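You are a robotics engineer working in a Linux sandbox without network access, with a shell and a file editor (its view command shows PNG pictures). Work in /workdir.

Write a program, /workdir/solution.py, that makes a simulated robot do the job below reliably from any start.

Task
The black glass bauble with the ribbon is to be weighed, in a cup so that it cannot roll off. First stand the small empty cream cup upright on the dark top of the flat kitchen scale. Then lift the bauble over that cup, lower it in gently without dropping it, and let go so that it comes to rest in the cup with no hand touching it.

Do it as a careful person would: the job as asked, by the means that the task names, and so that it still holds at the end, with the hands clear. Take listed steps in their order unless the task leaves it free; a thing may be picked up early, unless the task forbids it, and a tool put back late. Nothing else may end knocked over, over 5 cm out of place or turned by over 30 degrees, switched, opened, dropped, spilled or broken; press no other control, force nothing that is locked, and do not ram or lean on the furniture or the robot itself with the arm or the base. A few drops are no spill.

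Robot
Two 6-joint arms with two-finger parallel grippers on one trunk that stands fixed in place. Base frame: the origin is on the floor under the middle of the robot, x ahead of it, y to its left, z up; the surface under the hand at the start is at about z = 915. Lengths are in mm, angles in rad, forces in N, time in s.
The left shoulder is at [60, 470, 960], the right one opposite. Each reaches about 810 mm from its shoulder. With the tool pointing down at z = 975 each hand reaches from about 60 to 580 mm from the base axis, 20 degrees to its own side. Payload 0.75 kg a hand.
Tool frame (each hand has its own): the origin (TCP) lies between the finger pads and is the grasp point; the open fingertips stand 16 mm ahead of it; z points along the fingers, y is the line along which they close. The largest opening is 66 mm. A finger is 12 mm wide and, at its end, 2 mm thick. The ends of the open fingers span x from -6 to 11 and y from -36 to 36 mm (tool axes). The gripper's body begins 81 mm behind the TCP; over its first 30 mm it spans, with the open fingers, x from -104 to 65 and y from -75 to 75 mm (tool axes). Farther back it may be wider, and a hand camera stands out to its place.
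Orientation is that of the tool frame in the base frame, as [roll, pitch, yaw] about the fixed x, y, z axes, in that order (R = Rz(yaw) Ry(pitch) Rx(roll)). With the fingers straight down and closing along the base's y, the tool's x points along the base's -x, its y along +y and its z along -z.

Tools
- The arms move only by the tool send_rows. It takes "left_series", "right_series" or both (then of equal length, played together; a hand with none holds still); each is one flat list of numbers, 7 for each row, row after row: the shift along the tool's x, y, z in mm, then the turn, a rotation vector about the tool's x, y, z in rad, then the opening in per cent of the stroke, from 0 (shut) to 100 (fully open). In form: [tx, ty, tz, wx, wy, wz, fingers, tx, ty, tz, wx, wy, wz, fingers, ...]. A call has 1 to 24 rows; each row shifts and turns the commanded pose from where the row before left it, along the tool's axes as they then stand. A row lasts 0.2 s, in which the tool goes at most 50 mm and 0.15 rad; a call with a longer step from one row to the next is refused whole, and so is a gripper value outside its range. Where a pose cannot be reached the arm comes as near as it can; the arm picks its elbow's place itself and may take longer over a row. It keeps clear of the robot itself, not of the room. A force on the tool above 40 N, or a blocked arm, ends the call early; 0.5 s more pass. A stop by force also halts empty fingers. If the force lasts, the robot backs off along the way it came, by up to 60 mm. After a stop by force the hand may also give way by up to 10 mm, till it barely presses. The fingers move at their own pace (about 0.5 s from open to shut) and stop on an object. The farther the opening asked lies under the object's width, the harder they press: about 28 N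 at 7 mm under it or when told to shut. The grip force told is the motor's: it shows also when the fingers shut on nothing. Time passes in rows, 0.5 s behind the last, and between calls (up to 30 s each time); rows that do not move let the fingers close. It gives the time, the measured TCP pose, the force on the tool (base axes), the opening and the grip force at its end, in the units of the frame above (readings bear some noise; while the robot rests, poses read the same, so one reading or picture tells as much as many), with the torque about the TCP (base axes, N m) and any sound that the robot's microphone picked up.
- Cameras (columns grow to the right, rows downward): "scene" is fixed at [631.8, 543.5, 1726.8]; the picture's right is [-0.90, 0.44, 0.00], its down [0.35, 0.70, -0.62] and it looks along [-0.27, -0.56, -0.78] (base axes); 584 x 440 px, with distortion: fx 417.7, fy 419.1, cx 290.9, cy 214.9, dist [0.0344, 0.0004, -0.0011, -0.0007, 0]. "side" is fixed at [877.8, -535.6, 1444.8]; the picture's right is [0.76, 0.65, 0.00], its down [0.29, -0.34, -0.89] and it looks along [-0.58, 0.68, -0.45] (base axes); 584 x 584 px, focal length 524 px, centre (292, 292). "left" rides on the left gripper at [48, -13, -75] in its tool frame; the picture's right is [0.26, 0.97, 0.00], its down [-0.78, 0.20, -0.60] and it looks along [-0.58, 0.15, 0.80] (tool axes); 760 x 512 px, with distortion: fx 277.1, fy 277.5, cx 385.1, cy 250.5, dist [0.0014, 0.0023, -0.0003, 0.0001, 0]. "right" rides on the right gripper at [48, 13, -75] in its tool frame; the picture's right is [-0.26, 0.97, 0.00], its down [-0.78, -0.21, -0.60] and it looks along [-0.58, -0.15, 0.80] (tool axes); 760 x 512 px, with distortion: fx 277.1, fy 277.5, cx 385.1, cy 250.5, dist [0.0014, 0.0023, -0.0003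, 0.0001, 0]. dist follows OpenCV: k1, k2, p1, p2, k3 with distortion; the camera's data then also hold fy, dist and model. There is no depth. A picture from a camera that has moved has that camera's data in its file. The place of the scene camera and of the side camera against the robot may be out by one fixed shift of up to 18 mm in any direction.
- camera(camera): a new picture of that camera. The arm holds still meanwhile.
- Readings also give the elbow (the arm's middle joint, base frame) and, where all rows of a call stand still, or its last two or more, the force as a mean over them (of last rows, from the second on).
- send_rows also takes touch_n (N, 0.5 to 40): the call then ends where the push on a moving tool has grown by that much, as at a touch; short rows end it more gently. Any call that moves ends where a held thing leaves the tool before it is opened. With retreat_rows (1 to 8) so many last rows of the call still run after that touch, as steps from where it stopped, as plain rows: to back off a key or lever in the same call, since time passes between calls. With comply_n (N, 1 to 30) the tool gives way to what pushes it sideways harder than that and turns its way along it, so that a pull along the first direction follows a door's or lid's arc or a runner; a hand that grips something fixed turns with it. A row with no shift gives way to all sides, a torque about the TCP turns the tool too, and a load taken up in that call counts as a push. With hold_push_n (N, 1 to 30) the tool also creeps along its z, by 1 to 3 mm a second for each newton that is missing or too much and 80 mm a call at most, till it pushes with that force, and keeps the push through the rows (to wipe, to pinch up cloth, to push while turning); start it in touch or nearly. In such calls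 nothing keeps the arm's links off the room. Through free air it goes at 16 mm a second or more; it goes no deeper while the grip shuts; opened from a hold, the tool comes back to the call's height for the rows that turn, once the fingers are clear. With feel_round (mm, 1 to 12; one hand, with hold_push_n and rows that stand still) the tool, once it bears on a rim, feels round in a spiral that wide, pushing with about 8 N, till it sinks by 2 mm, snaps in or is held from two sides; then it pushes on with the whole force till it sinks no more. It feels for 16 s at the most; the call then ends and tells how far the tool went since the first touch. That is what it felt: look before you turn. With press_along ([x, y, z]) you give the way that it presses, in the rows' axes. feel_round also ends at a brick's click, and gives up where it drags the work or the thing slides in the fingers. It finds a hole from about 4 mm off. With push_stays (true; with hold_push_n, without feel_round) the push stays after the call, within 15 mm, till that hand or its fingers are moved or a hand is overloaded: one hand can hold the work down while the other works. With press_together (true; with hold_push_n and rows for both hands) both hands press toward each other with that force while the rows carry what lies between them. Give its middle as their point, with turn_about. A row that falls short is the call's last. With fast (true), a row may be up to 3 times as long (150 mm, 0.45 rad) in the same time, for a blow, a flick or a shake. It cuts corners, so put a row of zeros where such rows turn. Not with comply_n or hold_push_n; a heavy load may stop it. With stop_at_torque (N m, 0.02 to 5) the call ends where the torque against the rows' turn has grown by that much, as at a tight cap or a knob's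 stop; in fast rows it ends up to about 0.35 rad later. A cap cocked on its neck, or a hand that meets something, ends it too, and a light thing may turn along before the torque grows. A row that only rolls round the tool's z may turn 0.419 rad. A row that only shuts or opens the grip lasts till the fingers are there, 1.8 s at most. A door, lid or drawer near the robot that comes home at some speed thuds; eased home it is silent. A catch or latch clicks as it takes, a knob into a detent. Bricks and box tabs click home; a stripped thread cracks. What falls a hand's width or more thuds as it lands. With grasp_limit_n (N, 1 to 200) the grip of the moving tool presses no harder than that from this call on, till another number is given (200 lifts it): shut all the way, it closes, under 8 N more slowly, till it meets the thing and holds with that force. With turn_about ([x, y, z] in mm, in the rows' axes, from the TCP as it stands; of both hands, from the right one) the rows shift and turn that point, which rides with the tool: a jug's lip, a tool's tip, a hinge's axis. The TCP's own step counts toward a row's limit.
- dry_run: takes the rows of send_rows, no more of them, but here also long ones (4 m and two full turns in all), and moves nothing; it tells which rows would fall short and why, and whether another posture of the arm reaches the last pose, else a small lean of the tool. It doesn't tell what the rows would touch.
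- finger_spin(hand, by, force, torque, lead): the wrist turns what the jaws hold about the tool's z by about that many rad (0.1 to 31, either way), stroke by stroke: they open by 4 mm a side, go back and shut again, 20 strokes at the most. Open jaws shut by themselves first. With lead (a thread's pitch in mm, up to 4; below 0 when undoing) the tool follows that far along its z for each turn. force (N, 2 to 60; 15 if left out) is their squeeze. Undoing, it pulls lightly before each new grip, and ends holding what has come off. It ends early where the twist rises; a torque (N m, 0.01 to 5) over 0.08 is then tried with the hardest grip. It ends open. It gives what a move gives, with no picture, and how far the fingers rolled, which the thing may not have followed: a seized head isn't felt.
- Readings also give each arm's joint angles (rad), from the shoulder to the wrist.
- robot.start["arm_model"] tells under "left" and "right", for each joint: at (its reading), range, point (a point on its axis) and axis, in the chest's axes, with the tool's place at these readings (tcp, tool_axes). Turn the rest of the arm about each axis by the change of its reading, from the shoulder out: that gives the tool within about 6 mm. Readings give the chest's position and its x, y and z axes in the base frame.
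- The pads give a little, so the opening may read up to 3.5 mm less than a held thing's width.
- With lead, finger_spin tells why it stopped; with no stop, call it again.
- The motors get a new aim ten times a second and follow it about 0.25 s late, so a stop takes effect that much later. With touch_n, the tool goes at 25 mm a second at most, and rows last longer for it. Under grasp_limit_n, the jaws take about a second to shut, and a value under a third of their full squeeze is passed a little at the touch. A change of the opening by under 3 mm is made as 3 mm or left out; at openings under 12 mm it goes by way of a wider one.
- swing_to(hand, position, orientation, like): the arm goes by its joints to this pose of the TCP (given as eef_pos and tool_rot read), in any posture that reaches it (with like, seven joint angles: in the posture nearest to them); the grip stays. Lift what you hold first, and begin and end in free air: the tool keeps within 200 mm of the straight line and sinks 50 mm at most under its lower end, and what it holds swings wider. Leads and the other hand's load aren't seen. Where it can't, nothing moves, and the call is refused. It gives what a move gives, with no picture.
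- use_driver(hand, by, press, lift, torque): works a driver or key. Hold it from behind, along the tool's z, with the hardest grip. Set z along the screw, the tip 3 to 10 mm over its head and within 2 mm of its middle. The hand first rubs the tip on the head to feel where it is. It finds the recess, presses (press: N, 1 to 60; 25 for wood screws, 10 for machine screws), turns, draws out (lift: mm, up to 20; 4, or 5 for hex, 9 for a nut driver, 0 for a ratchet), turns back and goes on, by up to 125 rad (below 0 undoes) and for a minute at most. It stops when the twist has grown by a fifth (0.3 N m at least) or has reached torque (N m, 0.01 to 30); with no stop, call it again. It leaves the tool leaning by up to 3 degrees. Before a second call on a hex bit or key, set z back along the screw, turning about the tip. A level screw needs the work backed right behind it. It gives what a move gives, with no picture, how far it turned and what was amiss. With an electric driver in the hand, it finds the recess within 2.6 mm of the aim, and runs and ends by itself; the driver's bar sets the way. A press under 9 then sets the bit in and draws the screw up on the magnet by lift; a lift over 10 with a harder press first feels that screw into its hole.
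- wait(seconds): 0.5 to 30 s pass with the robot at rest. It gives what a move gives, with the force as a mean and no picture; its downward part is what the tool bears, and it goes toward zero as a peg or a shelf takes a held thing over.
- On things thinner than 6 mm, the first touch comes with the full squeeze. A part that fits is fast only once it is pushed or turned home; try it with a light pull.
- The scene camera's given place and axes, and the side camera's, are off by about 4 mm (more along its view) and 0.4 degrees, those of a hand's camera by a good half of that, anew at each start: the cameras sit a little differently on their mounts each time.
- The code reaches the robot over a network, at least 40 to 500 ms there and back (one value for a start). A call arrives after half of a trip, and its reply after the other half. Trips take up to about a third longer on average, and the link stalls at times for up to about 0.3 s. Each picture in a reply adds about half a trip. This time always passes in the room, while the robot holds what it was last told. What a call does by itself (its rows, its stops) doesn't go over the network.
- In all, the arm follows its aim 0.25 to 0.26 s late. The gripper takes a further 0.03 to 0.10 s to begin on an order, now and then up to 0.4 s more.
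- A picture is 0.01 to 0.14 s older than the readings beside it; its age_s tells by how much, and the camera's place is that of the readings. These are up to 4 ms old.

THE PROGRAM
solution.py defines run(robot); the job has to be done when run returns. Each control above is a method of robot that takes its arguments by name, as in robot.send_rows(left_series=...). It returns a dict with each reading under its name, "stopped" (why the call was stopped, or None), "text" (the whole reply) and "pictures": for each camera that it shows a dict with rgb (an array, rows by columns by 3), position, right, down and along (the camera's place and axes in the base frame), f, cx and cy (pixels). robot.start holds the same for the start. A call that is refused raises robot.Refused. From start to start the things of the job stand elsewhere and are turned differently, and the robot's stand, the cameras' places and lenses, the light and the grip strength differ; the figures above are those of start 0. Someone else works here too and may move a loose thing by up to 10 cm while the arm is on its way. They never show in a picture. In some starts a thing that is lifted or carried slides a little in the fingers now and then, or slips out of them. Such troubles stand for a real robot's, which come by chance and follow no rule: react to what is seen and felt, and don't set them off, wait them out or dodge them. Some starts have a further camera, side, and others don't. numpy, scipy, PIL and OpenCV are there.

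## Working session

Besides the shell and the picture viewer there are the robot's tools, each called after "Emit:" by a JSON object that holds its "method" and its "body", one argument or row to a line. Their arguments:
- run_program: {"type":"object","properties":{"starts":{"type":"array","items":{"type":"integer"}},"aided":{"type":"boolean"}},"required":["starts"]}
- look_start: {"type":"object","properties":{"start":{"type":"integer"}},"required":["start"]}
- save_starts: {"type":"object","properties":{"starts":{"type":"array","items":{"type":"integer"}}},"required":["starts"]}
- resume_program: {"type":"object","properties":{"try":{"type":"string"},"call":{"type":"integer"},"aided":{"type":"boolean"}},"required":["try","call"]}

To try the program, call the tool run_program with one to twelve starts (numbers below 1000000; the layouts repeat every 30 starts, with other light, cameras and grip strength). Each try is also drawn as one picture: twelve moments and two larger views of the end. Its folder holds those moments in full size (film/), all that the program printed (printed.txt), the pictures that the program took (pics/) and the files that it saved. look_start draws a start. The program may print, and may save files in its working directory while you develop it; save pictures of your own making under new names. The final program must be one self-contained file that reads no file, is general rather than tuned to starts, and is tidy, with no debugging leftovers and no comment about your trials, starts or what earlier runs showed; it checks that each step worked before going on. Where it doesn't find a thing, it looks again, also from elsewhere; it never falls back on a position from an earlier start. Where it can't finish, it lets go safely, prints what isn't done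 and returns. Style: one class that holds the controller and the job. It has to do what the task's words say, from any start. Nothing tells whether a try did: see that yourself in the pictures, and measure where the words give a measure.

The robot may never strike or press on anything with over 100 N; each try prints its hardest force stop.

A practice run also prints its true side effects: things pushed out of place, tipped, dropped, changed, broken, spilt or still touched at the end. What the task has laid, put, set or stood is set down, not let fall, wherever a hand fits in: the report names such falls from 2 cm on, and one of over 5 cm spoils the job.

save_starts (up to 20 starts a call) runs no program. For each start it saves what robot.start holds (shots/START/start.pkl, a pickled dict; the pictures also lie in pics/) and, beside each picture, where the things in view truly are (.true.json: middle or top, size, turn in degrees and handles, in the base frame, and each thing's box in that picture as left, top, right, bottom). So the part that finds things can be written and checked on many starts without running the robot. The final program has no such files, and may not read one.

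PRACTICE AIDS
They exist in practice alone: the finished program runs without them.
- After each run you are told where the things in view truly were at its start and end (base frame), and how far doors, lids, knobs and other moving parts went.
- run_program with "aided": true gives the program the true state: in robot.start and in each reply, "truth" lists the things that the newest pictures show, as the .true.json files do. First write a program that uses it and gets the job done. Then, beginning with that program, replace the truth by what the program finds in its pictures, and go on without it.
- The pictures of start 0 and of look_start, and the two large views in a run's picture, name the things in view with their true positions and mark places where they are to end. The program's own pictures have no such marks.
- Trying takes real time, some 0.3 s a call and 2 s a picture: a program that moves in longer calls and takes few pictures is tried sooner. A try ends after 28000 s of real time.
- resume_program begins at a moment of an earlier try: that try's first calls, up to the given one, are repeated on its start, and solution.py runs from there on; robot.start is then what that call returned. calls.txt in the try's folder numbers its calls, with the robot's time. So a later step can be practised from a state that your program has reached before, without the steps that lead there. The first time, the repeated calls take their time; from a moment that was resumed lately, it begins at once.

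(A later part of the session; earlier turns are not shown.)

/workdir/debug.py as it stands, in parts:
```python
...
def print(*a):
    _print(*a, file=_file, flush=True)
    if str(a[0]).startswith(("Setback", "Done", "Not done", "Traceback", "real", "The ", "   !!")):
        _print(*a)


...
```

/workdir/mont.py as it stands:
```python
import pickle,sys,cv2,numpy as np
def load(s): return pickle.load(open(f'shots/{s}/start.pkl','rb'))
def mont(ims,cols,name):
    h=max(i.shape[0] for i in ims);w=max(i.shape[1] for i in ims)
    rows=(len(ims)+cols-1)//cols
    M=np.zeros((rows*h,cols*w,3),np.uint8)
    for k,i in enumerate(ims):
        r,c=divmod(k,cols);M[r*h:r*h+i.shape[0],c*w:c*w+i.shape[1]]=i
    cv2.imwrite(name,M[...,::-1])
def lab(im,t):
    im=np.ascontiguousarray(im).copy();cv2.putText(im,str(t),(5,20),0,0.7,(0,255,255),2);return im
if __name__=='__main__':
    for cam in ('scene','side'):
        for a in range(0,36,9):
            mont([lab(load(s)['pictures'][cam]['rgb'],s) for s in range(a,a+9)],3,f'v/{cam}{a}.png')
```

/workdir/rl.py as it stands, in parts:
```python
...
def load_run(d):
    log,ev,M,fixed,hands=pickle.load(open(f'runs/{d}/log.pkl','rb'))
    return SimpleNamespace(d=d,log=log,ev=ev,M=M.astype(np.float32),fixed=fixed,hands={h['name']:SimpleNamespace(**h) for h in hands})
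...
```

View /workdir/v/a.png

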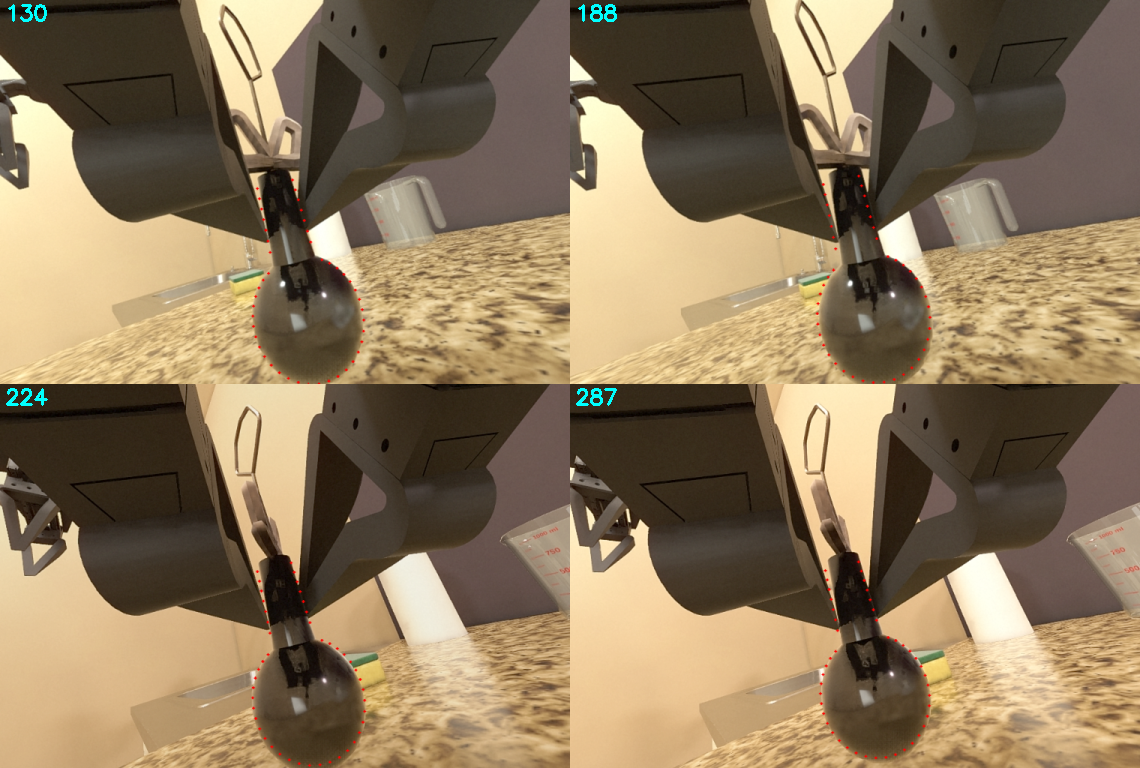

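```bash
cd /workdir && OMP_NUM_THREADS=1 python - <<'E'
from rl import *
R=load_run('014_start56')
for n in range(270,280):
    name,kw,r=R.log[n]
    if name!='send_rows':print(n,name);continue
    rows=np.reshape(kw['right_series'],(-1,7));print(n,len(rows),'sum',rows[:,:6].sum(0),r['clock'],r['right_eef_pos'],r['right_joint angles'],[v for k,v in r.items() if 'reach' in k])
    if n in(275,276):print(rows[:,:6].round(2))
E
```

```text
270 camera
271 camera
272 camera
273 24 sum [-14.01 132.43  17.88  -0.22  -0.3   -0.06] 484.1 [455.4, -90.4, 1117.4] [0.763, 0.031, 0.0, 1.81, 0.19, 0.038, -0.243] []
274 24 sum [ 14.33 147.46 100.13  -0.24  -0.01  -0.07] 489.6 [397.8, 74.1, 1071.9] [1.014, 0.365, 0.0, 1.497, 0.183, 0.016, -0.236] []
275 12 sum [49.1   2.63 15.61 -0.    0.    0.  ] 490.9 [398.0, 75.0, 1067.7] [1.016, 0.372, 0.0, 1.503, 0.18, 0.003, -0.23] ["row 3 (row 3: the arm can't take that pose from this posture; short by 3.0 mm and 0.0 rad)"]
[[ 2.34  0.13  0.74 -0.    0.   -0.  ]
 [ 2.34  0.13  0.72  0.    0.    0.  ]
 [ 2.34  0.13  0.71  0.    0.    0.  ]
 [ 2.33  0.13  0.79  0.   -0.   -0.  ]
 [ 2.92  0.16  0.96 -0.    0.   -0.  ]
 [ 2.92  0.16  0.94  0.    0.    0.  ]
 [ 2.92  0.16  0.91  0.    0.    0.  ]
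 [ 2.93  0.16  0.89 -0.   -0.   -0.  ]
 [ 7.01  0.38  2.31  0.    0.    0.  ]
 [ 7.02  0.38  2.17 -0.    0.   -0.  ]
 [ 7.01  0.38  2.31 -0.    0.    0.  ]
 [ 7.02  0.38  2.17  0.    0.    0.  ]]
276 17 sum [44.1   4.1  13.45 -0.   -0.01 -0.  ] 495.1 [394.5, 77.2, 1020.9] [1.023, 0.429, 0.0, 1.581, 0.002, -0.14, -0.058] []
[[-6.01  0.55 -2.22 -0.   -0.01 -0.  ]
 [-6.    0.54 -2.25 -0.   -0.01 -0.  ]
 [ 2.33  0.13  0.79 -0.    0.   -0.  ]
 [ 2.34  0.13  0.77  0.    0.    0.  ]
 [ 2.34  0.13  0.75  0.   -0.    0.  ]
 [ 2.34  0.13  0.74 -0.    0.   -0.  ]
 [ 2.34  0.13  0.72  0.    0.    0.  ]
 [ 2.34  0.13  0.71  0.    0.    0.  ]
 [ 2.33  0.13  0.79  0.   -0.   -0.  ]
 [ 2.92  0.16  0.96 -0.    0.   -0.  ]
 [ 2.92  0.16  0.94  0.    0.    0.  ]
 [ 2.92  0.16  0.91  0.    0.    0.  ]
 [ 2.93  0.16  0.89 -0.   -0.   -0.  ]
 [ 7.01  0.38  2.31  0.    0.    0.  ]
 [ 7.02  0.38  2.17 -0.    0.   -0.  ]
 [ 7.01  0.38  2.31 -0.    0.    0.  ]
 [ 7.02  0.38  2.17  0.    0.    0.  ]]
277 camera
278 14 sum [-20.18   3.95  89.79  -0.01  -0.03  -0.  ] 499.8 [437.6, 156.8, 1009.0] [1.03, 0.756, 0.0, 1.061, -0.145, 0.035, 0.089] []
279 1 sum [-4.34 -0.23 -0.11  0.   -0.01  0.  ] 500.8 [437.8, 158.9, 1012.0] [1.03, 0.759, 0.0, 1.049, 0.01, 0.04, -0.07] []
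```

```bash
cd /workdir && ls && cat build.sh && wc -l part_vis.py part_job.py debug.py && cat part_job.py
```

```text
__pycache__
build.sh
calls.py
core.py
debug.py
ev.py
exp.py
feat.py
feat_bauble.pkl
feat_cup.pkl
good_v1.py
good_v2.py
jl.py
mont.py
mv0.pkl
mv1.pkl
neg.py
o0.txt
o1.txt
old_job_v1.py
part_job.py
part_vis.py
pics
reg.py
res.py
rl.py
runs
sc0.npy
sc1.npy
shots
solution.py
start0
summ.py
t1.py
t10.py
t11.py
t12.py
t13.py
t14.py
t15.py
t16.py
t17.py
t18.py
t19.py
t2.py
t20.py
t21.py
t22.py
t23.py
t24.py
t3.py
t4.py
t5.py
t6.py
t7.py
t8.py
t9.py
util.py
v
vis.py
cd /workdir; cat part_vis.py part_job.py > core.py; cat core.py debug.py > solution.py; python -m py_compile solution.py && echo built
  380 part_vis.py
  705 part_job.py
  116 debug.py
 1201 total

SHOULDER = np.array([60.0, 470.0, 960.0])
LINKS = UPPER_ARM, FOREARM, HAND_LENGTH = np.array([306.0, 300.0, 200.0])
EASY_SPAN, LONGEST_SPAN, FOLDED = 548.0, 582.0, 40.0
# The joints are: base, shoulder, elbow, wrist, roll. Friction keeps them at least this far from their aim.
LAG_BACKWARD, LAG_FORWARD = np.array([[0, 18, 5, 2, 2], [0, 2, 0, 0, 2]]) / 1000
LAG_BLOCKED = -0.055
TRAVEL_HEIGHT = 1175.0
FULL_OPENING = 66.0
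PAN_MIDDLE = [[0, -18]]
HAND_SPHERES = np.array([[5, 30, -10, 18], [5, -30, -10, 18], [5, 45, -50, 25], [5, -45, -50, 25],
                         [30, 45, -100, 36], [30, -45, -100, 36], [-30, 45, -100, 36], [-30, -45, -100, 36],
                         [-75, 0, -100, 40], [45, 0, -75, 22], [0, 0, -160, 55]], float)


def outward(hand, point):
    """The level direction from a hand's shoulder to a point, and the distance."""
    x, y = point[:2] - hand.shoulder[:2]
    distance = np.hypot(x, y)
    return np.array([x, y, 0]) / distance, distance


def tool_axes(hand, pose):
    """A pose is (x, y, z, tilt, roll): the tool leans away from its shoulder, in the plane of the arm."""
    way, _ = outward(hand, pose)
    tilt, roll = pose[3:]
    under, side = -np.cos(tilt) * way - np.sin(tilt) * UP, np.array([-way[1], way[0], 0])
    return np.array([np.cos(roll) * under + np.sin(roll) * side, np.cos(roll) * side - np.sin(roll) * under,
                     np.sin(tilt) * way - np.cos(tilt) * UP]).T


def pose_of(hand, position, axes):
    way, _ = outward(hand, position)
    side = np.cross(UP, way)
    return np.r_[position, np.arctan2(way @ axes[:, 2], -axes[2, 2]), np.arctan2(*(side @ axes)[:2])]


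def wrist_of(hand, pose):
    """How far the wrist lies out from the shoulder and above it."""
    return (outward(hand, pose)[1] - HAND_LENGTH * np.sin(pose[3]),
            pose[2] + HAND_LENGTH * np.cos(pose[3]) - hand.shoulder[2])


def joints_of(hand, pose):
    way, _ = outward(hand, pose)
    out, rise = wrist_of(hand, pose)
    bend = np.arccos(np.clip((out ** 2 + rise ** 2 - UPPER_ARM ** 2 - FOREARM ** 2) / (2 * UPPER_ARM * FOREARM), -1, 1))
    lean = np.arctan2(out, rise) - np.arctan2(FOREARM * np.sin(bend), UPPER_ARM + FOREARM * np.cos(bend))
    return np.array([np.arctan2(way[1], way[0]), lean, bend, np.pi - pose[3] - lean - bend, pose[4]])


def arm_points(hand, joints):
    """The elbow, the wrist and the TCP."""
    slopes = np.cumsum(joints[1:4])[:, None]
    way = np.array([np.cos(joints[0]), np.sin(joints[0]), 0])
    return hand.shoulder + np.cumsum(LINKS[:, None] * (np.sin(slopes) * way + np.cos(slopes) * UP), 0)


def pose_at(hand, joints):
    return np.r_[arm_points(hand, joints)[2], np.pi - joints[1:4].sum(), joints[4]]


def frame_at(hand, joints):
    pose = pose_at(hand, joints)
    return pose[:3], tool_axes(hand, pose)


def moved(hand, pose, back=0.0, up=0.0):
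    """This pose or place drawn back toward the shoulder and raised."""
    return np.r_[pose[:3] - back * outward(hand, pose)[0] + up * UP, pose[3:]]


def swung(hand, pose, up):
    """This pose raised by the shoulder alone."""
    return pose_at(hand, joints_of(hand, pose) - [0, up / outward(hand, pose)[1], 0, 0, 0])


def overreach(hand, pose, span):
    """How far a pose lies beyond the arm's reach; below zero, how far too near the shoulder."""
    out, rise = wrist_of(hand, pose)
    return out - min(max(out, FOLDED), np.sqrt(max(span ** 2 - rise ** 2, FOLDED ** 2)))


def in_reach(hand, pose, span=LONGEST_SPAN):
    return moved(hand, pose, back=overreach(hand, pose, span))


def arm_spheres(hand, pose):
    """The hand and the arm at a pose, as rows of centre and radius."""
    elbow, wrist, tcp = arm_points(hand, joints_of(hand, pose))
    links = np.r_[np.linspace(wrist, elbow, 7), np.linspace(elbow, hand.shoulder, 7)]
    return np.r_[np.c_[tcp + HAND_SPHERES[:, :3] @ tool_axes(hand, pose).T, HAND_SPHERES[:, 3]],
                 np.c_[links, np.full(len(links), 40)]]


def thing_spheres(thing, foot):
    return np.c_[foot[:3] + thing.spheres[:, :1] * UP, thing.spheres[:, 1]]


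def room_between(spheres, others):
    apart = np.linalg.norm(spheres[:, None, :3] - others[:, :3], axis=-1)
    return np.min(apart - spheres[:, 3:] - others[:, 3])


def upward(tilt):
    """The upward direction in the frame of a tool with this tilt."""
    return -np.array([np.sin(tilt), 0, np.cos(tilt)])


def hold_for(thing, tilt, side):
    """A hold is the thing's foot and axis in the tool's frame: here when taken with this tilt, on this side."""
    return np.r_[thing.grip_point * [1, -side, 1] - thing.grip_height * upward(tilt), upward(tilt)]


def ball_hold(hold, tilt):
    """The hold of an upright bauble with the same ball, for a tool with this tilt."""
    return np.r_[hold[:3] + BALL_RADIUS * (hold[3:] - upward(tilt)), upward(tilt)]


def pose_for(hand, hold, foot):
    """The pose, as the arm reads it, at which a thing that is held so stands upright at this foot."""
    anchor, axis = hand.twist @ hold[:3], hand.twist @ hold[3:]
    pose = np.r_[foot[:3], np.arccos(-axis[2]), np.arctan2(axis[1], -axis[0])]
    for _ in range(3):
        pose[:3] = foot[:3] - hand.shift - tool_axes(hand, pose) @ anchor
    return pose


def strain(hand, hold, foot):
    """How far the arm must stretch beyond what is easy to have a thing at this foot; infinite where it cannot."""
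    beyond = overreach(hand, pose_for(hand, hold, foot), EASY_SPAN)
    return beyond + 5 * max(beyond - 15, 0) if 0 <= beyond < LONGEST_SPAN - EASY_SPAN else np.inf


class Setback(Exception):
    """A step did not work out."""


class Weighing:
    """Drives both arms by sight, and stands the cup on the scale and the bauble in the cup."""

    def __init__(self, robot):
        self.robot = robot
        self.readings = robot.start
        self.scale = SimpleNamespace(
            name="scale", likeness=scale_likeness, chance=2.8, typical=4.5, place=None)
        self.cup = SimpleNamespace(
            name="cup", likeness=cup_likeness, chance=3.5, typical=5.5, edges=cup_edges, sharp=0.33, place=None,
            spheres=np.array([[22, 42], [46, 44]]), tilts=np.radians([25, 30, 35, 40, 45, 50]), sides=(1, -1),
            grip_point=np.array([5, CUP_RADIUS - CUP_WALL / 2 - 1, 2]), grip_height=CUP_HEIGHT - 8,
            opening=44, widths=(3, 13), squeeze=200, parting=30)
        self.bauble = SimpleNamespace(
            name="bauble", likeness=bauble_likeness, chance=2.5, typical=4.0, edges=bauble_edges, sharp=0.5, place=None,
            spheres=np.array([[22, 24], [60, 20], [100, 26], [135, 20], [165, 20]]),
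            tilts=np.radians([66, 70]), sides=(0,), grip_point=np.array([5, 0, 6]), grip_height=58,
            opening=FULL_OPENING, widths=(10, 24), squeeze=15, parting=28)
        self.hands = [self.make_hand("left", 1), self.make_hand("right", -1)]
        self.views = {}
        self.fixed_cameras = {}
        self.counter_map = None

    # The arms

    def make_hand(self, name, side):
        hand = SimpleNamespace(name=name, side=side, shoulder=SHOULDER * [1, side, 1], shift=np.zeros(3),
                               twist=np.eye(3), hold=None, adrift=True)
        hand.command = position, axes = self.read(hand)
        hand.opening = self.width(hand)
        view = make_view(self.robot.start["pictures"][name])
        hand.lens, hand.lens_axes = (view.pos - position) @ axes, axes.T @ view.axes
        hand.true_lens = hand.lens + lens_error(view, position, axes, hand.opening)
        return hand

    def read(self, hand):
        return (np.array(self.readings[hand.name + "_eef_pos"], float),
                Rotation.from_euler("xyz", self.readings[hand.name + "_tool_rot"]).as_matrix())

    def width(self, hand):
        return self.readings[hand.name + "_grip_width"]

    def pose(self, hand):
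        return pose_of(hand, *self.read(hand))

    def joints(self, hand):
        return joints_of(hand, self.pose(hand))

    def aim(self, hand):
        return joints_of(hand, pose_of(hand, *hand.command))

    def lag(self, hand):
        return self.joints(hand) - self.aim(hand)

    def send(self, hand, aims, openings, **options):
        """Command these joint angles and openings, one to a row. Tells whether the arm took all rows."""
        for first in range(0, len(aims), 24):
            rows, command, lag = [], hand.command, self.lag(hand)
            for aim, opening in list(zip(aims, openings))[first:first + 24]:
                (position, axes), command = command, frame_at(hand, aim)
                rows += [*(command[0] - position) @ axes, *Rotation.from_matrix(axes.T @ command[1]).as_rotvec(),
                         np.clip(100 * opening / FULL_OPENING, 0, 100)]
            self.readings = self.call("send_rows", **{hand.name + "_series": list(map(float, rows))}, **options)
            hand.command, hand.opening = command, opening
            if self.readings["stopped"] or any("out of reach" in key for key in self.readings):
                hand.command, hand.adrift = frame_at(hand, self.joints(hand) - lag * [0, 1, 0, 0, 0]), True
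                if self.readings["stopped"]:
                    raise Setback(f"the {hand.name} arm was stopped: {self.readings['stopped']}")
                return False
        return True

    def call(self, control, **arguments):
        try:
            return getattr(self.robot, control)(**arguments)
        except self.robot.Refused as refusal:
            raise Setback(f"{control} was refused: {refusal}") from refusal

    def renew_command(self, hand):
        """Rows only tell steps from the last command: in free air, give one that is known outright."""
        if hand.adrift:
            position, axes = frame_at(hand, self.joints(hand))
            self.readings = self.call(
                "swing_to", hand=hand.name, position=position.tolist(), like=self.readings[hand.name + "_joint angles"],
                orientation=Rotation.from_matrix(axes).as_euler("xyz").tolist())
            hand.command, hand.adrift = (position, axes), False

    def glide(self, hand, stations, pace):
        """Move the aim through these joint angles, the TCP by about `pace` mm a row, and slowly past a straight wrist."""
        for _ in range(4):
            aims = [self.aim(hand)]
            for station in stations:
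                while (rest := station - aims[-1]).any():
                    way = 100 * (pose_at(hand, aims[-1] + rest / 100) - pose_at(hand, aims[-1]))
                    steps = max(np.linalg.norm(way[:3]) / pace, (abs(rest[0]) + np.abs(way[3:]).sum()) / 0.12,
                                abs(rest[3]) / max(0.3 * abs(aims[-1][3]), 0.008))
                    aims.append(station if steps <= 1 else aims[-1] + rest / np.ceil(steps))
            if self.send(hand, aims[1:], [hand.opening] * len(aims)):
                return
            stations = stations[np.linalg.norm(stations - self.aim(hand), axis=1).argmin():]
        raise Setback(f"the {hand.name} arm cannot get there")

    def drive(self, hand, *stations, pace=25.0):
        """Go through these poses in straight lines, rather too high than too low."""
        poses = [self.pose(hand)]
        for station in stations:
            poses += list(np.linspace(poses[-1], station, int(np.linalg.norm(station - poses[-1]) / pace) + 2)[1:])
        lag = np.array([0, np.clip(self.lag(hand)[1], LAG_BACKWARD[1], 0.07), 0, 0, 0])
        self.glide(hand, [joints_of(hand, in_reach(hand, pose)) - lag for pose in poses[1:]], 1.3 * pace)

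    def reach(self, hand, pose, tolerance=2.0, pace=15.0):
        """Bring the reading to a pose nearby, joint by joint against their friction."""
        goal = joints_of(hand, in_reach(hand, pose))
        radius = outward(hand, pose)[1]
        levers = np.array([radius, radius, 400, HAND_LENGTH, 150])
        stuck = np.zeros(5, bool)
        for _ in range(7):
            joints, lag = self.joints(hand), self.lag(hand)
            miss = goal - joints
            off = np.abs(miss) * levers > tolerance
            if not off.any():
                break
            lag = np.where(miss < 0, np.maximum(lag, LAG_BACKWARD), np.minimum(lag, LAG_FORWARD))
            aim = goal - lag + stuck * np.sign(miss) * 2 / levers
            self.glide(hand, [np.where(off, aim, self.aim(hand))], pace)
            stuck = off & ((self.joints(hand) - joints) * np.sign(miss) < 0.3 * np.abs(miss))
            if self.lag(hand)[1] < LAG_BLOCKED:
                raise Setback(f"something is in the way of the {hand.name} hand")

    def lift(self, hand, height):
        self.reach(hand, swung(hand, self.pose(hand), height), pace=8)

    def lower(self, hand, depth):
        """Swing down from the shoulder till something bears the hand, as is due at this depth. Tells how late it came."""
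        due, radius = self.pose(hand)[2] - depth, outward(hand, self.pose(hand))[1]
        free = LAG_BLOCKED + 7 / radius
        while (height := self.pose(hand)[2]) > due - 30 and self.lag(hand)[1] > free - 7 / radius:
            step, slack = np.clip(height - due - 8, 4, 15), max(self.lag(hand)[1] - LAG_FORWARD[1], 0)
            self.glide(hand, [self.aim(hand) + [0, slack + step / radius, 0, 0, 0]], 5)
            if height - self.pose(hand)[2] > 0.7 * step:
                free = self.lag(hand)[1]
        self.glide(hand, [self.aim(hand) + [0, min(self.lag(hand)[1] - free, 0), 0, 0, 0]], 5)
        return due - height

    def travel(self, hand, pose):
        """Take an empty hand to a pose, over the top of everything on the counter."""
        start = self.pose(hand)
        if np.linalg.norm((pose - start)[:3]) > 30:
            overhead = [in_reach(hand, np.r_[p[:2], max(p[2], TRAVEL_HEIGHT), p[3:]], EASY_SPAN) for p in (start, pose)]
            if hand.adrift:
                self.drive(hand, overhead.pop(0))
                self.renew_command(hand)
            self.drive(hand, *overhead, pose, pace=33)

    def park(self, hand):
        self.travel(hand, np.r_[hand.shoulder[:2] + [250, 0], TRAVEL_HEIGHT, 0.4, 0])

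    def set_fingers(self, hand, opening, steps=1, **options):
        if abs(opening - hand.opening) > 1:
            openings = np.r_[np.linspace(hand.opening, opening, steps + 1)[1:], opening, opening]
            self.send(hand, [self.aim(hand)] * len(openings), openings, **options)
< truncated lines 366-464 >
...])
        return np.r_[place[:3], unit(place[3:])], (score - thing.chance) / (thing.typical - thing.chance)

    def weigh_up(self, thing, guess):
        """The evidence of all views for a thing near this guess, and its place in the most telling one."""
        fits = [(*self.fit(thing, view, guess), zoom(view, guess[:3]))
                for view in self.views.values() if in_view(view, guess)]
        place = max(fits, key=lambda fit: fit[1] * fit[2], default=[guess])[0]
        return sum(max(score, 0) for _, score, _ in fits), place

    def search(self, thing, middle, radius):
        """Look for a thing within a radius, in the views at hand. Tells whether it is there."""
        trials = self.trial_places(thing, middle, radius)
        best, found = 0.45, None
        for view in self.views.values():
            places = trials[in_view(view, trials)]
            if len(places):
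                scores = in_batches(lambda batch: thing.likeness(view, batch), places)
                guesses = peaks(places, scores, 25, 3 if radius < 200 else 6)
                if thing is self.scale:
                    guesses += [guess * [1, 1, 1, -1, -1, 1] for guess in guesses]
                for guess in guesses:
                    guess, score = self.fit(thing, view, guess)
                    if score > 0:
                        evidence, place = self.weigh_up(thing, guess)
                        if evidence > best:
                            best, found = evidence, place
            if best > 1.2:
                break
        if found is not None:
            thing.place = found
        return found is not None

    def find_again(self, thing):
        """Find a thing where it was or near there, in the views at hand. Views from afar only tell of a clear move."""
        if thing.place is None:
            return False
        evidence, place = self.weigh_up(thing, thing.place)
        if evidence > 0.6:
            if self.close_views(thing) or np.linalg.norm(place - thing.place) > 8:
                thing.place = place
            return True
        return self.search(thing, thing.place, 140)

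    def close_views(self, thing):
        return [view for view in self.views.values()
                if in_view(view, thing.place) and np.linalg.norm(view.pos - thing.place[:3]) < 330]

    def find(self, thing):
        """Find a thing anywhere on the counter, if need be with the hands' cameras from several places."""
        if self.find_again(thing) or self.search(thing, np.zeros(2), np.inf):
            return
        for hand in self.hands:
            self.park(hand)
        self.look_around()
        for hand in self.hands:
            for spot in ([300, 400], [300, 250], [230, 150], [300, 550]):
                self.travel(hand, np.r_[spot[0], hand.side * spot[1], TRAVEL_HEIGHT, 0.3, 0])
                self.look(hand)
                if self.search(thing, np.zeros(2), np.inf):
                    return
            self.park(hand)
        raise Setback(f"the {thing.name} is nowhere to be seen")

    def watch(self, thing, view, play=16):
        """Correct the place of a thing that stands close before a camera. Tells whether it is still there."""
        start = self.grounded(thing.place)
        place, score = refine(thing.edges, view, start, [150, 150, 50])
        there = score > thing.sharp and np.linalg.norm(place - start) < play
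        if there:
            thing.place = place
        return there

    def holds(self, thing, hand):
        return hand.opening == 0 and thing.widths[0] < self.width(hand) < thing.widths[1]

    def watch_held(self, thing, hand):
        """Check that the hand has the thing, and follow it if it has slid in the fingers."""
        view = self.look(hand)
        if not self.holds(thing, hand):
            raise Setback(f"the {thing.name} is not in the hand")
        held = np.r_[view.tcp + view.tool @ hand.hold[:3], view.tool @ hand.hold[3:]]
        place, score = refine(thing.edges, view, held, [60, 60, 60])
        if score > max(thing.sharp, thing.edges(view, held[None])[0] + 0.15):
            hand.hold[:3] = (place[:3] - view.tcp) @ view.tool

    def cup_is_on_scale(self):
        return np.linalg.norm((self.cup.place[:3] - self.pan_middle())[:2]) < 33

    def cup_is_filled(self):
        """Whether a view from close by shows the cup upright in its place, with the bauble in its mouth."""
        for view in self.close_views(self.cup):
            place, score = refine(cup_edges, view, self.cup.place, [100, 100, 100])
            if score > self.cup.sharp and mouth_contrast(view, place) > 0.24:
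                return True
        return False

    # Planning

    def pan_middle(self):
        return on_scale(self.scale.place[None], PAN_MIDDLE)[0, 0]

    def goal_for(self, thing, hand):
        """Where the thing's foot is to come to rest."""
        if thing is self.bauble:
            return moved(hand, self.cup.place[:3], back=-4, up=CUP_FLOOR)
        middle, pull = self.pan_middle(), np.zeros(3)
        for way, distance in (outward(each, middle) for each in self.hands):
            pull -= way * np.clip(distance - 670, 0, 22) * (distance < 730)
        return middle + unit(pull) * min(np.linalg.norm(pull), 22)

    def hold_in_cup(self, hand, hold):
        """The bauble's hold for going into the cup, with the fingers as steep as the arm's reach allows."""
        goal = self.goal_for(self.bauble, hand)
        return min((ball_hold(hold, tilt) for tilt in np.radians(np.arange(52, 64, 2))),
                   key=lambda each: strain(hand, each, goal))

    def choose_hold(self, thing, hand, start, spot):
        """The cost and the hold with which this hand best takes the thing from a start to a spot, or else its goal."""
        other = self.bauble if thing is self.cup else self.cup
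        end = self.goal_for(thing, hand) if spot is None else spot
        into_cup = thing is self.bauble and spot is None
        choices = [(np.inf, None)]
        for tilt in thing.tilts:
            for side in thing.sides:
                hold = hold_for(thing, tilt, side)
                stations = [(hold, start), (self.hold_in_cup(hand, hold) if into_cup else hold, end)]
                cost = np.degrees(tilt - thing.tilts[0]) + sum(2 * strain(hand, *station) for station in stations)
                if cost < np.inf:
                    room = np.inf if other.place is None else min(
                        room_between(np.r_[arm_spheres(hand, pose_for(hand, each, foot)), thing_spheres(thing, foot)],
                                     thing_spheres(other, other.place)) for each, foot in stations[:2 - into_cup])
                    choices.append((cost + 2 * max(50 - room, 0) + 3 * (side == hand.side), hold))
        return min(choices, key=lambda choice: choice[0])

    def bare_spots(self):
        """Spots of the counter between the arms on which two views agree that nothing stands."""
        def local(a, b):
            return cv2.blur(a * b, (15, 15))

        scene, *others = (plan_view(view)[0] for view in self.views.values())
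        agreement = np.max([local(scene, other) / np.sqrt(local(scene, scene) * local(other, other) + 1e-8)
                            for other in others], 0)
        bare = cv2.blur((agreement > 0.35).astype(np.float32), (45, 45))
        x, y = np.mgrid[330:600:25, -175:176:25].reshape(2, -1)
        spots = np.c_[x, y, np.full(len(x), COUNTER)]
        cells = ((spots[:, :2] - MAP_ORIGIN) / MAP_CELL).astype(int)
        doubt = 1 - bare[cells[:, 0], cells[:, 1]]
        free = self.off_scale(spots) > 60
        return spots[free], doubt[free]

    def plan(self, thing):
        """The hand and hold to take a thing with, and a spot at which to leave it for the other hand, if needed."""
        start = thing.place[:3]
        choices = [(*self.choose_hold(thing, hand, start, None), hand, None) for hand in self.hands]
        if min(choice[0] for choice in choices) > 40:
            for spot, doubt in zip(*self.bare_spots()):
                for hand, other in (self.hands, self.hands[::-1]):
                    cost = self.choose_hold(thing, other, spot, None)[0]
                    if cost < np.inf and np.linalg.norm(spot - start) > 30:
                        first, hold = self.choose_hold(thing, hand, start, spot)
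                        cost += first + 40 + 100 * doubt + np.linalg.norm(spot - start) / 20
                        choices.append((cost, hold, hand, spot))
        cost, hold, hand, spot = min(choices, key=lambda choice: choice[0])
        if cost == np.inf:
            raise Setback(f"the {thing.name} or its goal is out of reach")
        return hand, hold, spot

    # Handling things

    def home_in(self, hand, wanted, check, tolerance):
        """Go to a pose that each look corrects, till the hand is there."""
        for _ in range(4):
            self.reach(hand, wanted(), tolerance / 2)
            check()
            miss = self.pose(hand) - in_reach(hand, wanted())
            if np.linalg.norm(miss[:3]) < tolerance and np.abs(miss[3:]).max() < tolerance / 100:
                break

    def pick(self, thing, hand, hold):
        def before(stand_off):
            return pose_for(hand, hold + [0, 0, stand_off, 0, 0, 0], thing.place)

        def check():
            if not self.watch(thing, self.look(hand)):
                raise Setback(f"the {thing.name} is not where it was")

        self.travel(hand, before(145))
        self.set_fingers(hand, thing.opening)
        view, expected = self.look(hand), thing.place
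        self.views = {hand.name: view}
        there = self.watch(thing, view) or self.find_again(thing) and self.watch(thing, view, 25)
        if not there or np.linalg.norm(thing.place - expected) > 45:
            raise Setback(f"the {thing.name} is not where it was")
        for stand_off, tolerance in ((58, 7), (0, 4)):
            self.home_in(hand, lambda: before(stand_off), check, tolerance)
        view = self.views[hand.name]
        hand.hold = np.r_[(thing.place[:3] - view.tcp) @ view.tool, UP @ view.tool]
        self.set_fingers(hand, 0, steps=6, grasp_limit_n=thing.squeeze)
        self.watch_held(thing, hand)
        self.lift(hand, 30)

    def carry(self, thing, hand, spot):
        """Take the held thing to a spot, or else to its goal, and lower it till it stands."""
        into_cup = thing is self.bauble and spot is None
        over = 25 + into_cup * (CUP_HEIGHT - CUP_FLOOR)

        def goal():
            return self.goal_for(thing, hand) if spot is None else spot

        def hold():
            return self.hold_in_cup(hand, hand.hold) if into_cup else hand.hold

        def above(height):
            return swung(hand, pose_for(hand, hold(), goal()), height)

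        def check():
            found = True
            if spot is None:
                self.look_around()
                found = self.find_again(self.cup if into_cup else self.scale)
            if into_cup and not self.cup_is_on_scale():
                raise Setback("the cup has left the scale")
            self.watch_held(thing, hand)
            return found

        self.watch_held(thing, hand)
        view = self.views[hand.name]
        start, near = view.tcp + view.tool @ hand.hold[:3], moved(hand, goal(), back=95, up=over)
        passes_cup = into_cup and np.linalg.norm(np.linspace(start, near)[:, :2] - goal()[:2], axis=1).min() < 80
        level = max(COUNTER + 45, start[2], near[2] * passes_cup)
        feet = np.r_[start[:2], level], np.r_[near[:2], level], near
        self.drive(hand, *(pose_for(hand, hold(), foot) for foot in feet), pace=15)
        if not check():
            raise Setback(f"the place for the {thing.name} is not to be seen")
        self.home_in(hand, lambda: above(over), check, 5)
        if not -15 < self.lower(hand, self.pose(hand)[2] - above(0)[2]) < 15:
            self.reach(hand, above(over))
            raise Setback(f"the {thing.name} did not come to stand at the right height")
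        thing.place = np.r_[goal(), UP]

    def let_go(self, thing, hand):
        """Open the fingers a little, draw them back the way they point, and open them wide."""
        self.set_fingers(hand, max(thing.parting, hand.opening), steps=6)
        self.lift(hand, 5)
        hand.hold, pose = None, self.pose(hand)
        back = np.r_[-tool_axes(hand, pose)[:, 2], 0, 0]
        self.drive(hand, pose + 70 * back, pose + 145 * back - [0, 0, 0, max(pose[3] - 0.65, 0), 0], pace=12)
        self.set_fingers(hand, FULL_OPENING)

    def move(self, thing):
        """Bring a thing to its goal, or to a spot on the way. If that fails twice, put it back."""
        hand, hold, spot = self.plan(thing)
        for other in self.hands:
            if other is not hand:
                self.park(other)
        try:
            self.pick(thing, hand, hold)
            for destination in (spot, spot, thing.place[:3]):
                try:
                    return self.carry(thing, hand, destination)
                except Setback as setback:
                    print(f"Setback: {setback}.")
                    if not self.holds(thing, hand):
                        return
            self.lower(hand, self.pose(hand)[2] - pose_for(hand, hand.hold, thing.place)[2])
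        finally:
            self.let_go(thing, hand)
            self.look_around()
            self.look(hand)

    def next_thing(self):
        """The thing that is to be moved next, or None once the job is done."""
        if self.cup.place is not None and self.cup_is_on_scale() and self.cup_is_filled():
            return None
        if self.cup.place is None or not (self.find_again(self.cup) and self.cup_is_on_scale()):
            self.find(self.scale)
            self.find(self.cup)
        if not self.cup_is_on_scale():
            self.find_again(self.bauble) or self.search(self.bauble, np.zeros(2), np.inf)
            return self.cup
        self.find(self.bauble)
        return self.bauble

    def run(self):
        self.calibrate()
        left_to_do = "the cup is not on the scale, and the bauble is not in the cup"
        for _ in range(10):
            try:
                thing = self.next_thing()
                if thing is None:
                    left_to_do = None
                    break
                if thing is self.bauble:
                    left_to_do = "the bauble is not in the cup"
                self.move(thing)
            except Setback as setback:
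                print(f"Setback: {setback}.")
                self.look_around()
        for hand in self.hands:
            try:
                self.park(hand)
            except Setback as setback:
                print(f"The {hand.name} arm is not parked: {setback}.")
        print(f"Not done: {left_to_do}." if left_to_do else "Done: the bauble rests in the cup on the scale.")


def run(robot):
    Weighing(robot).run()
```

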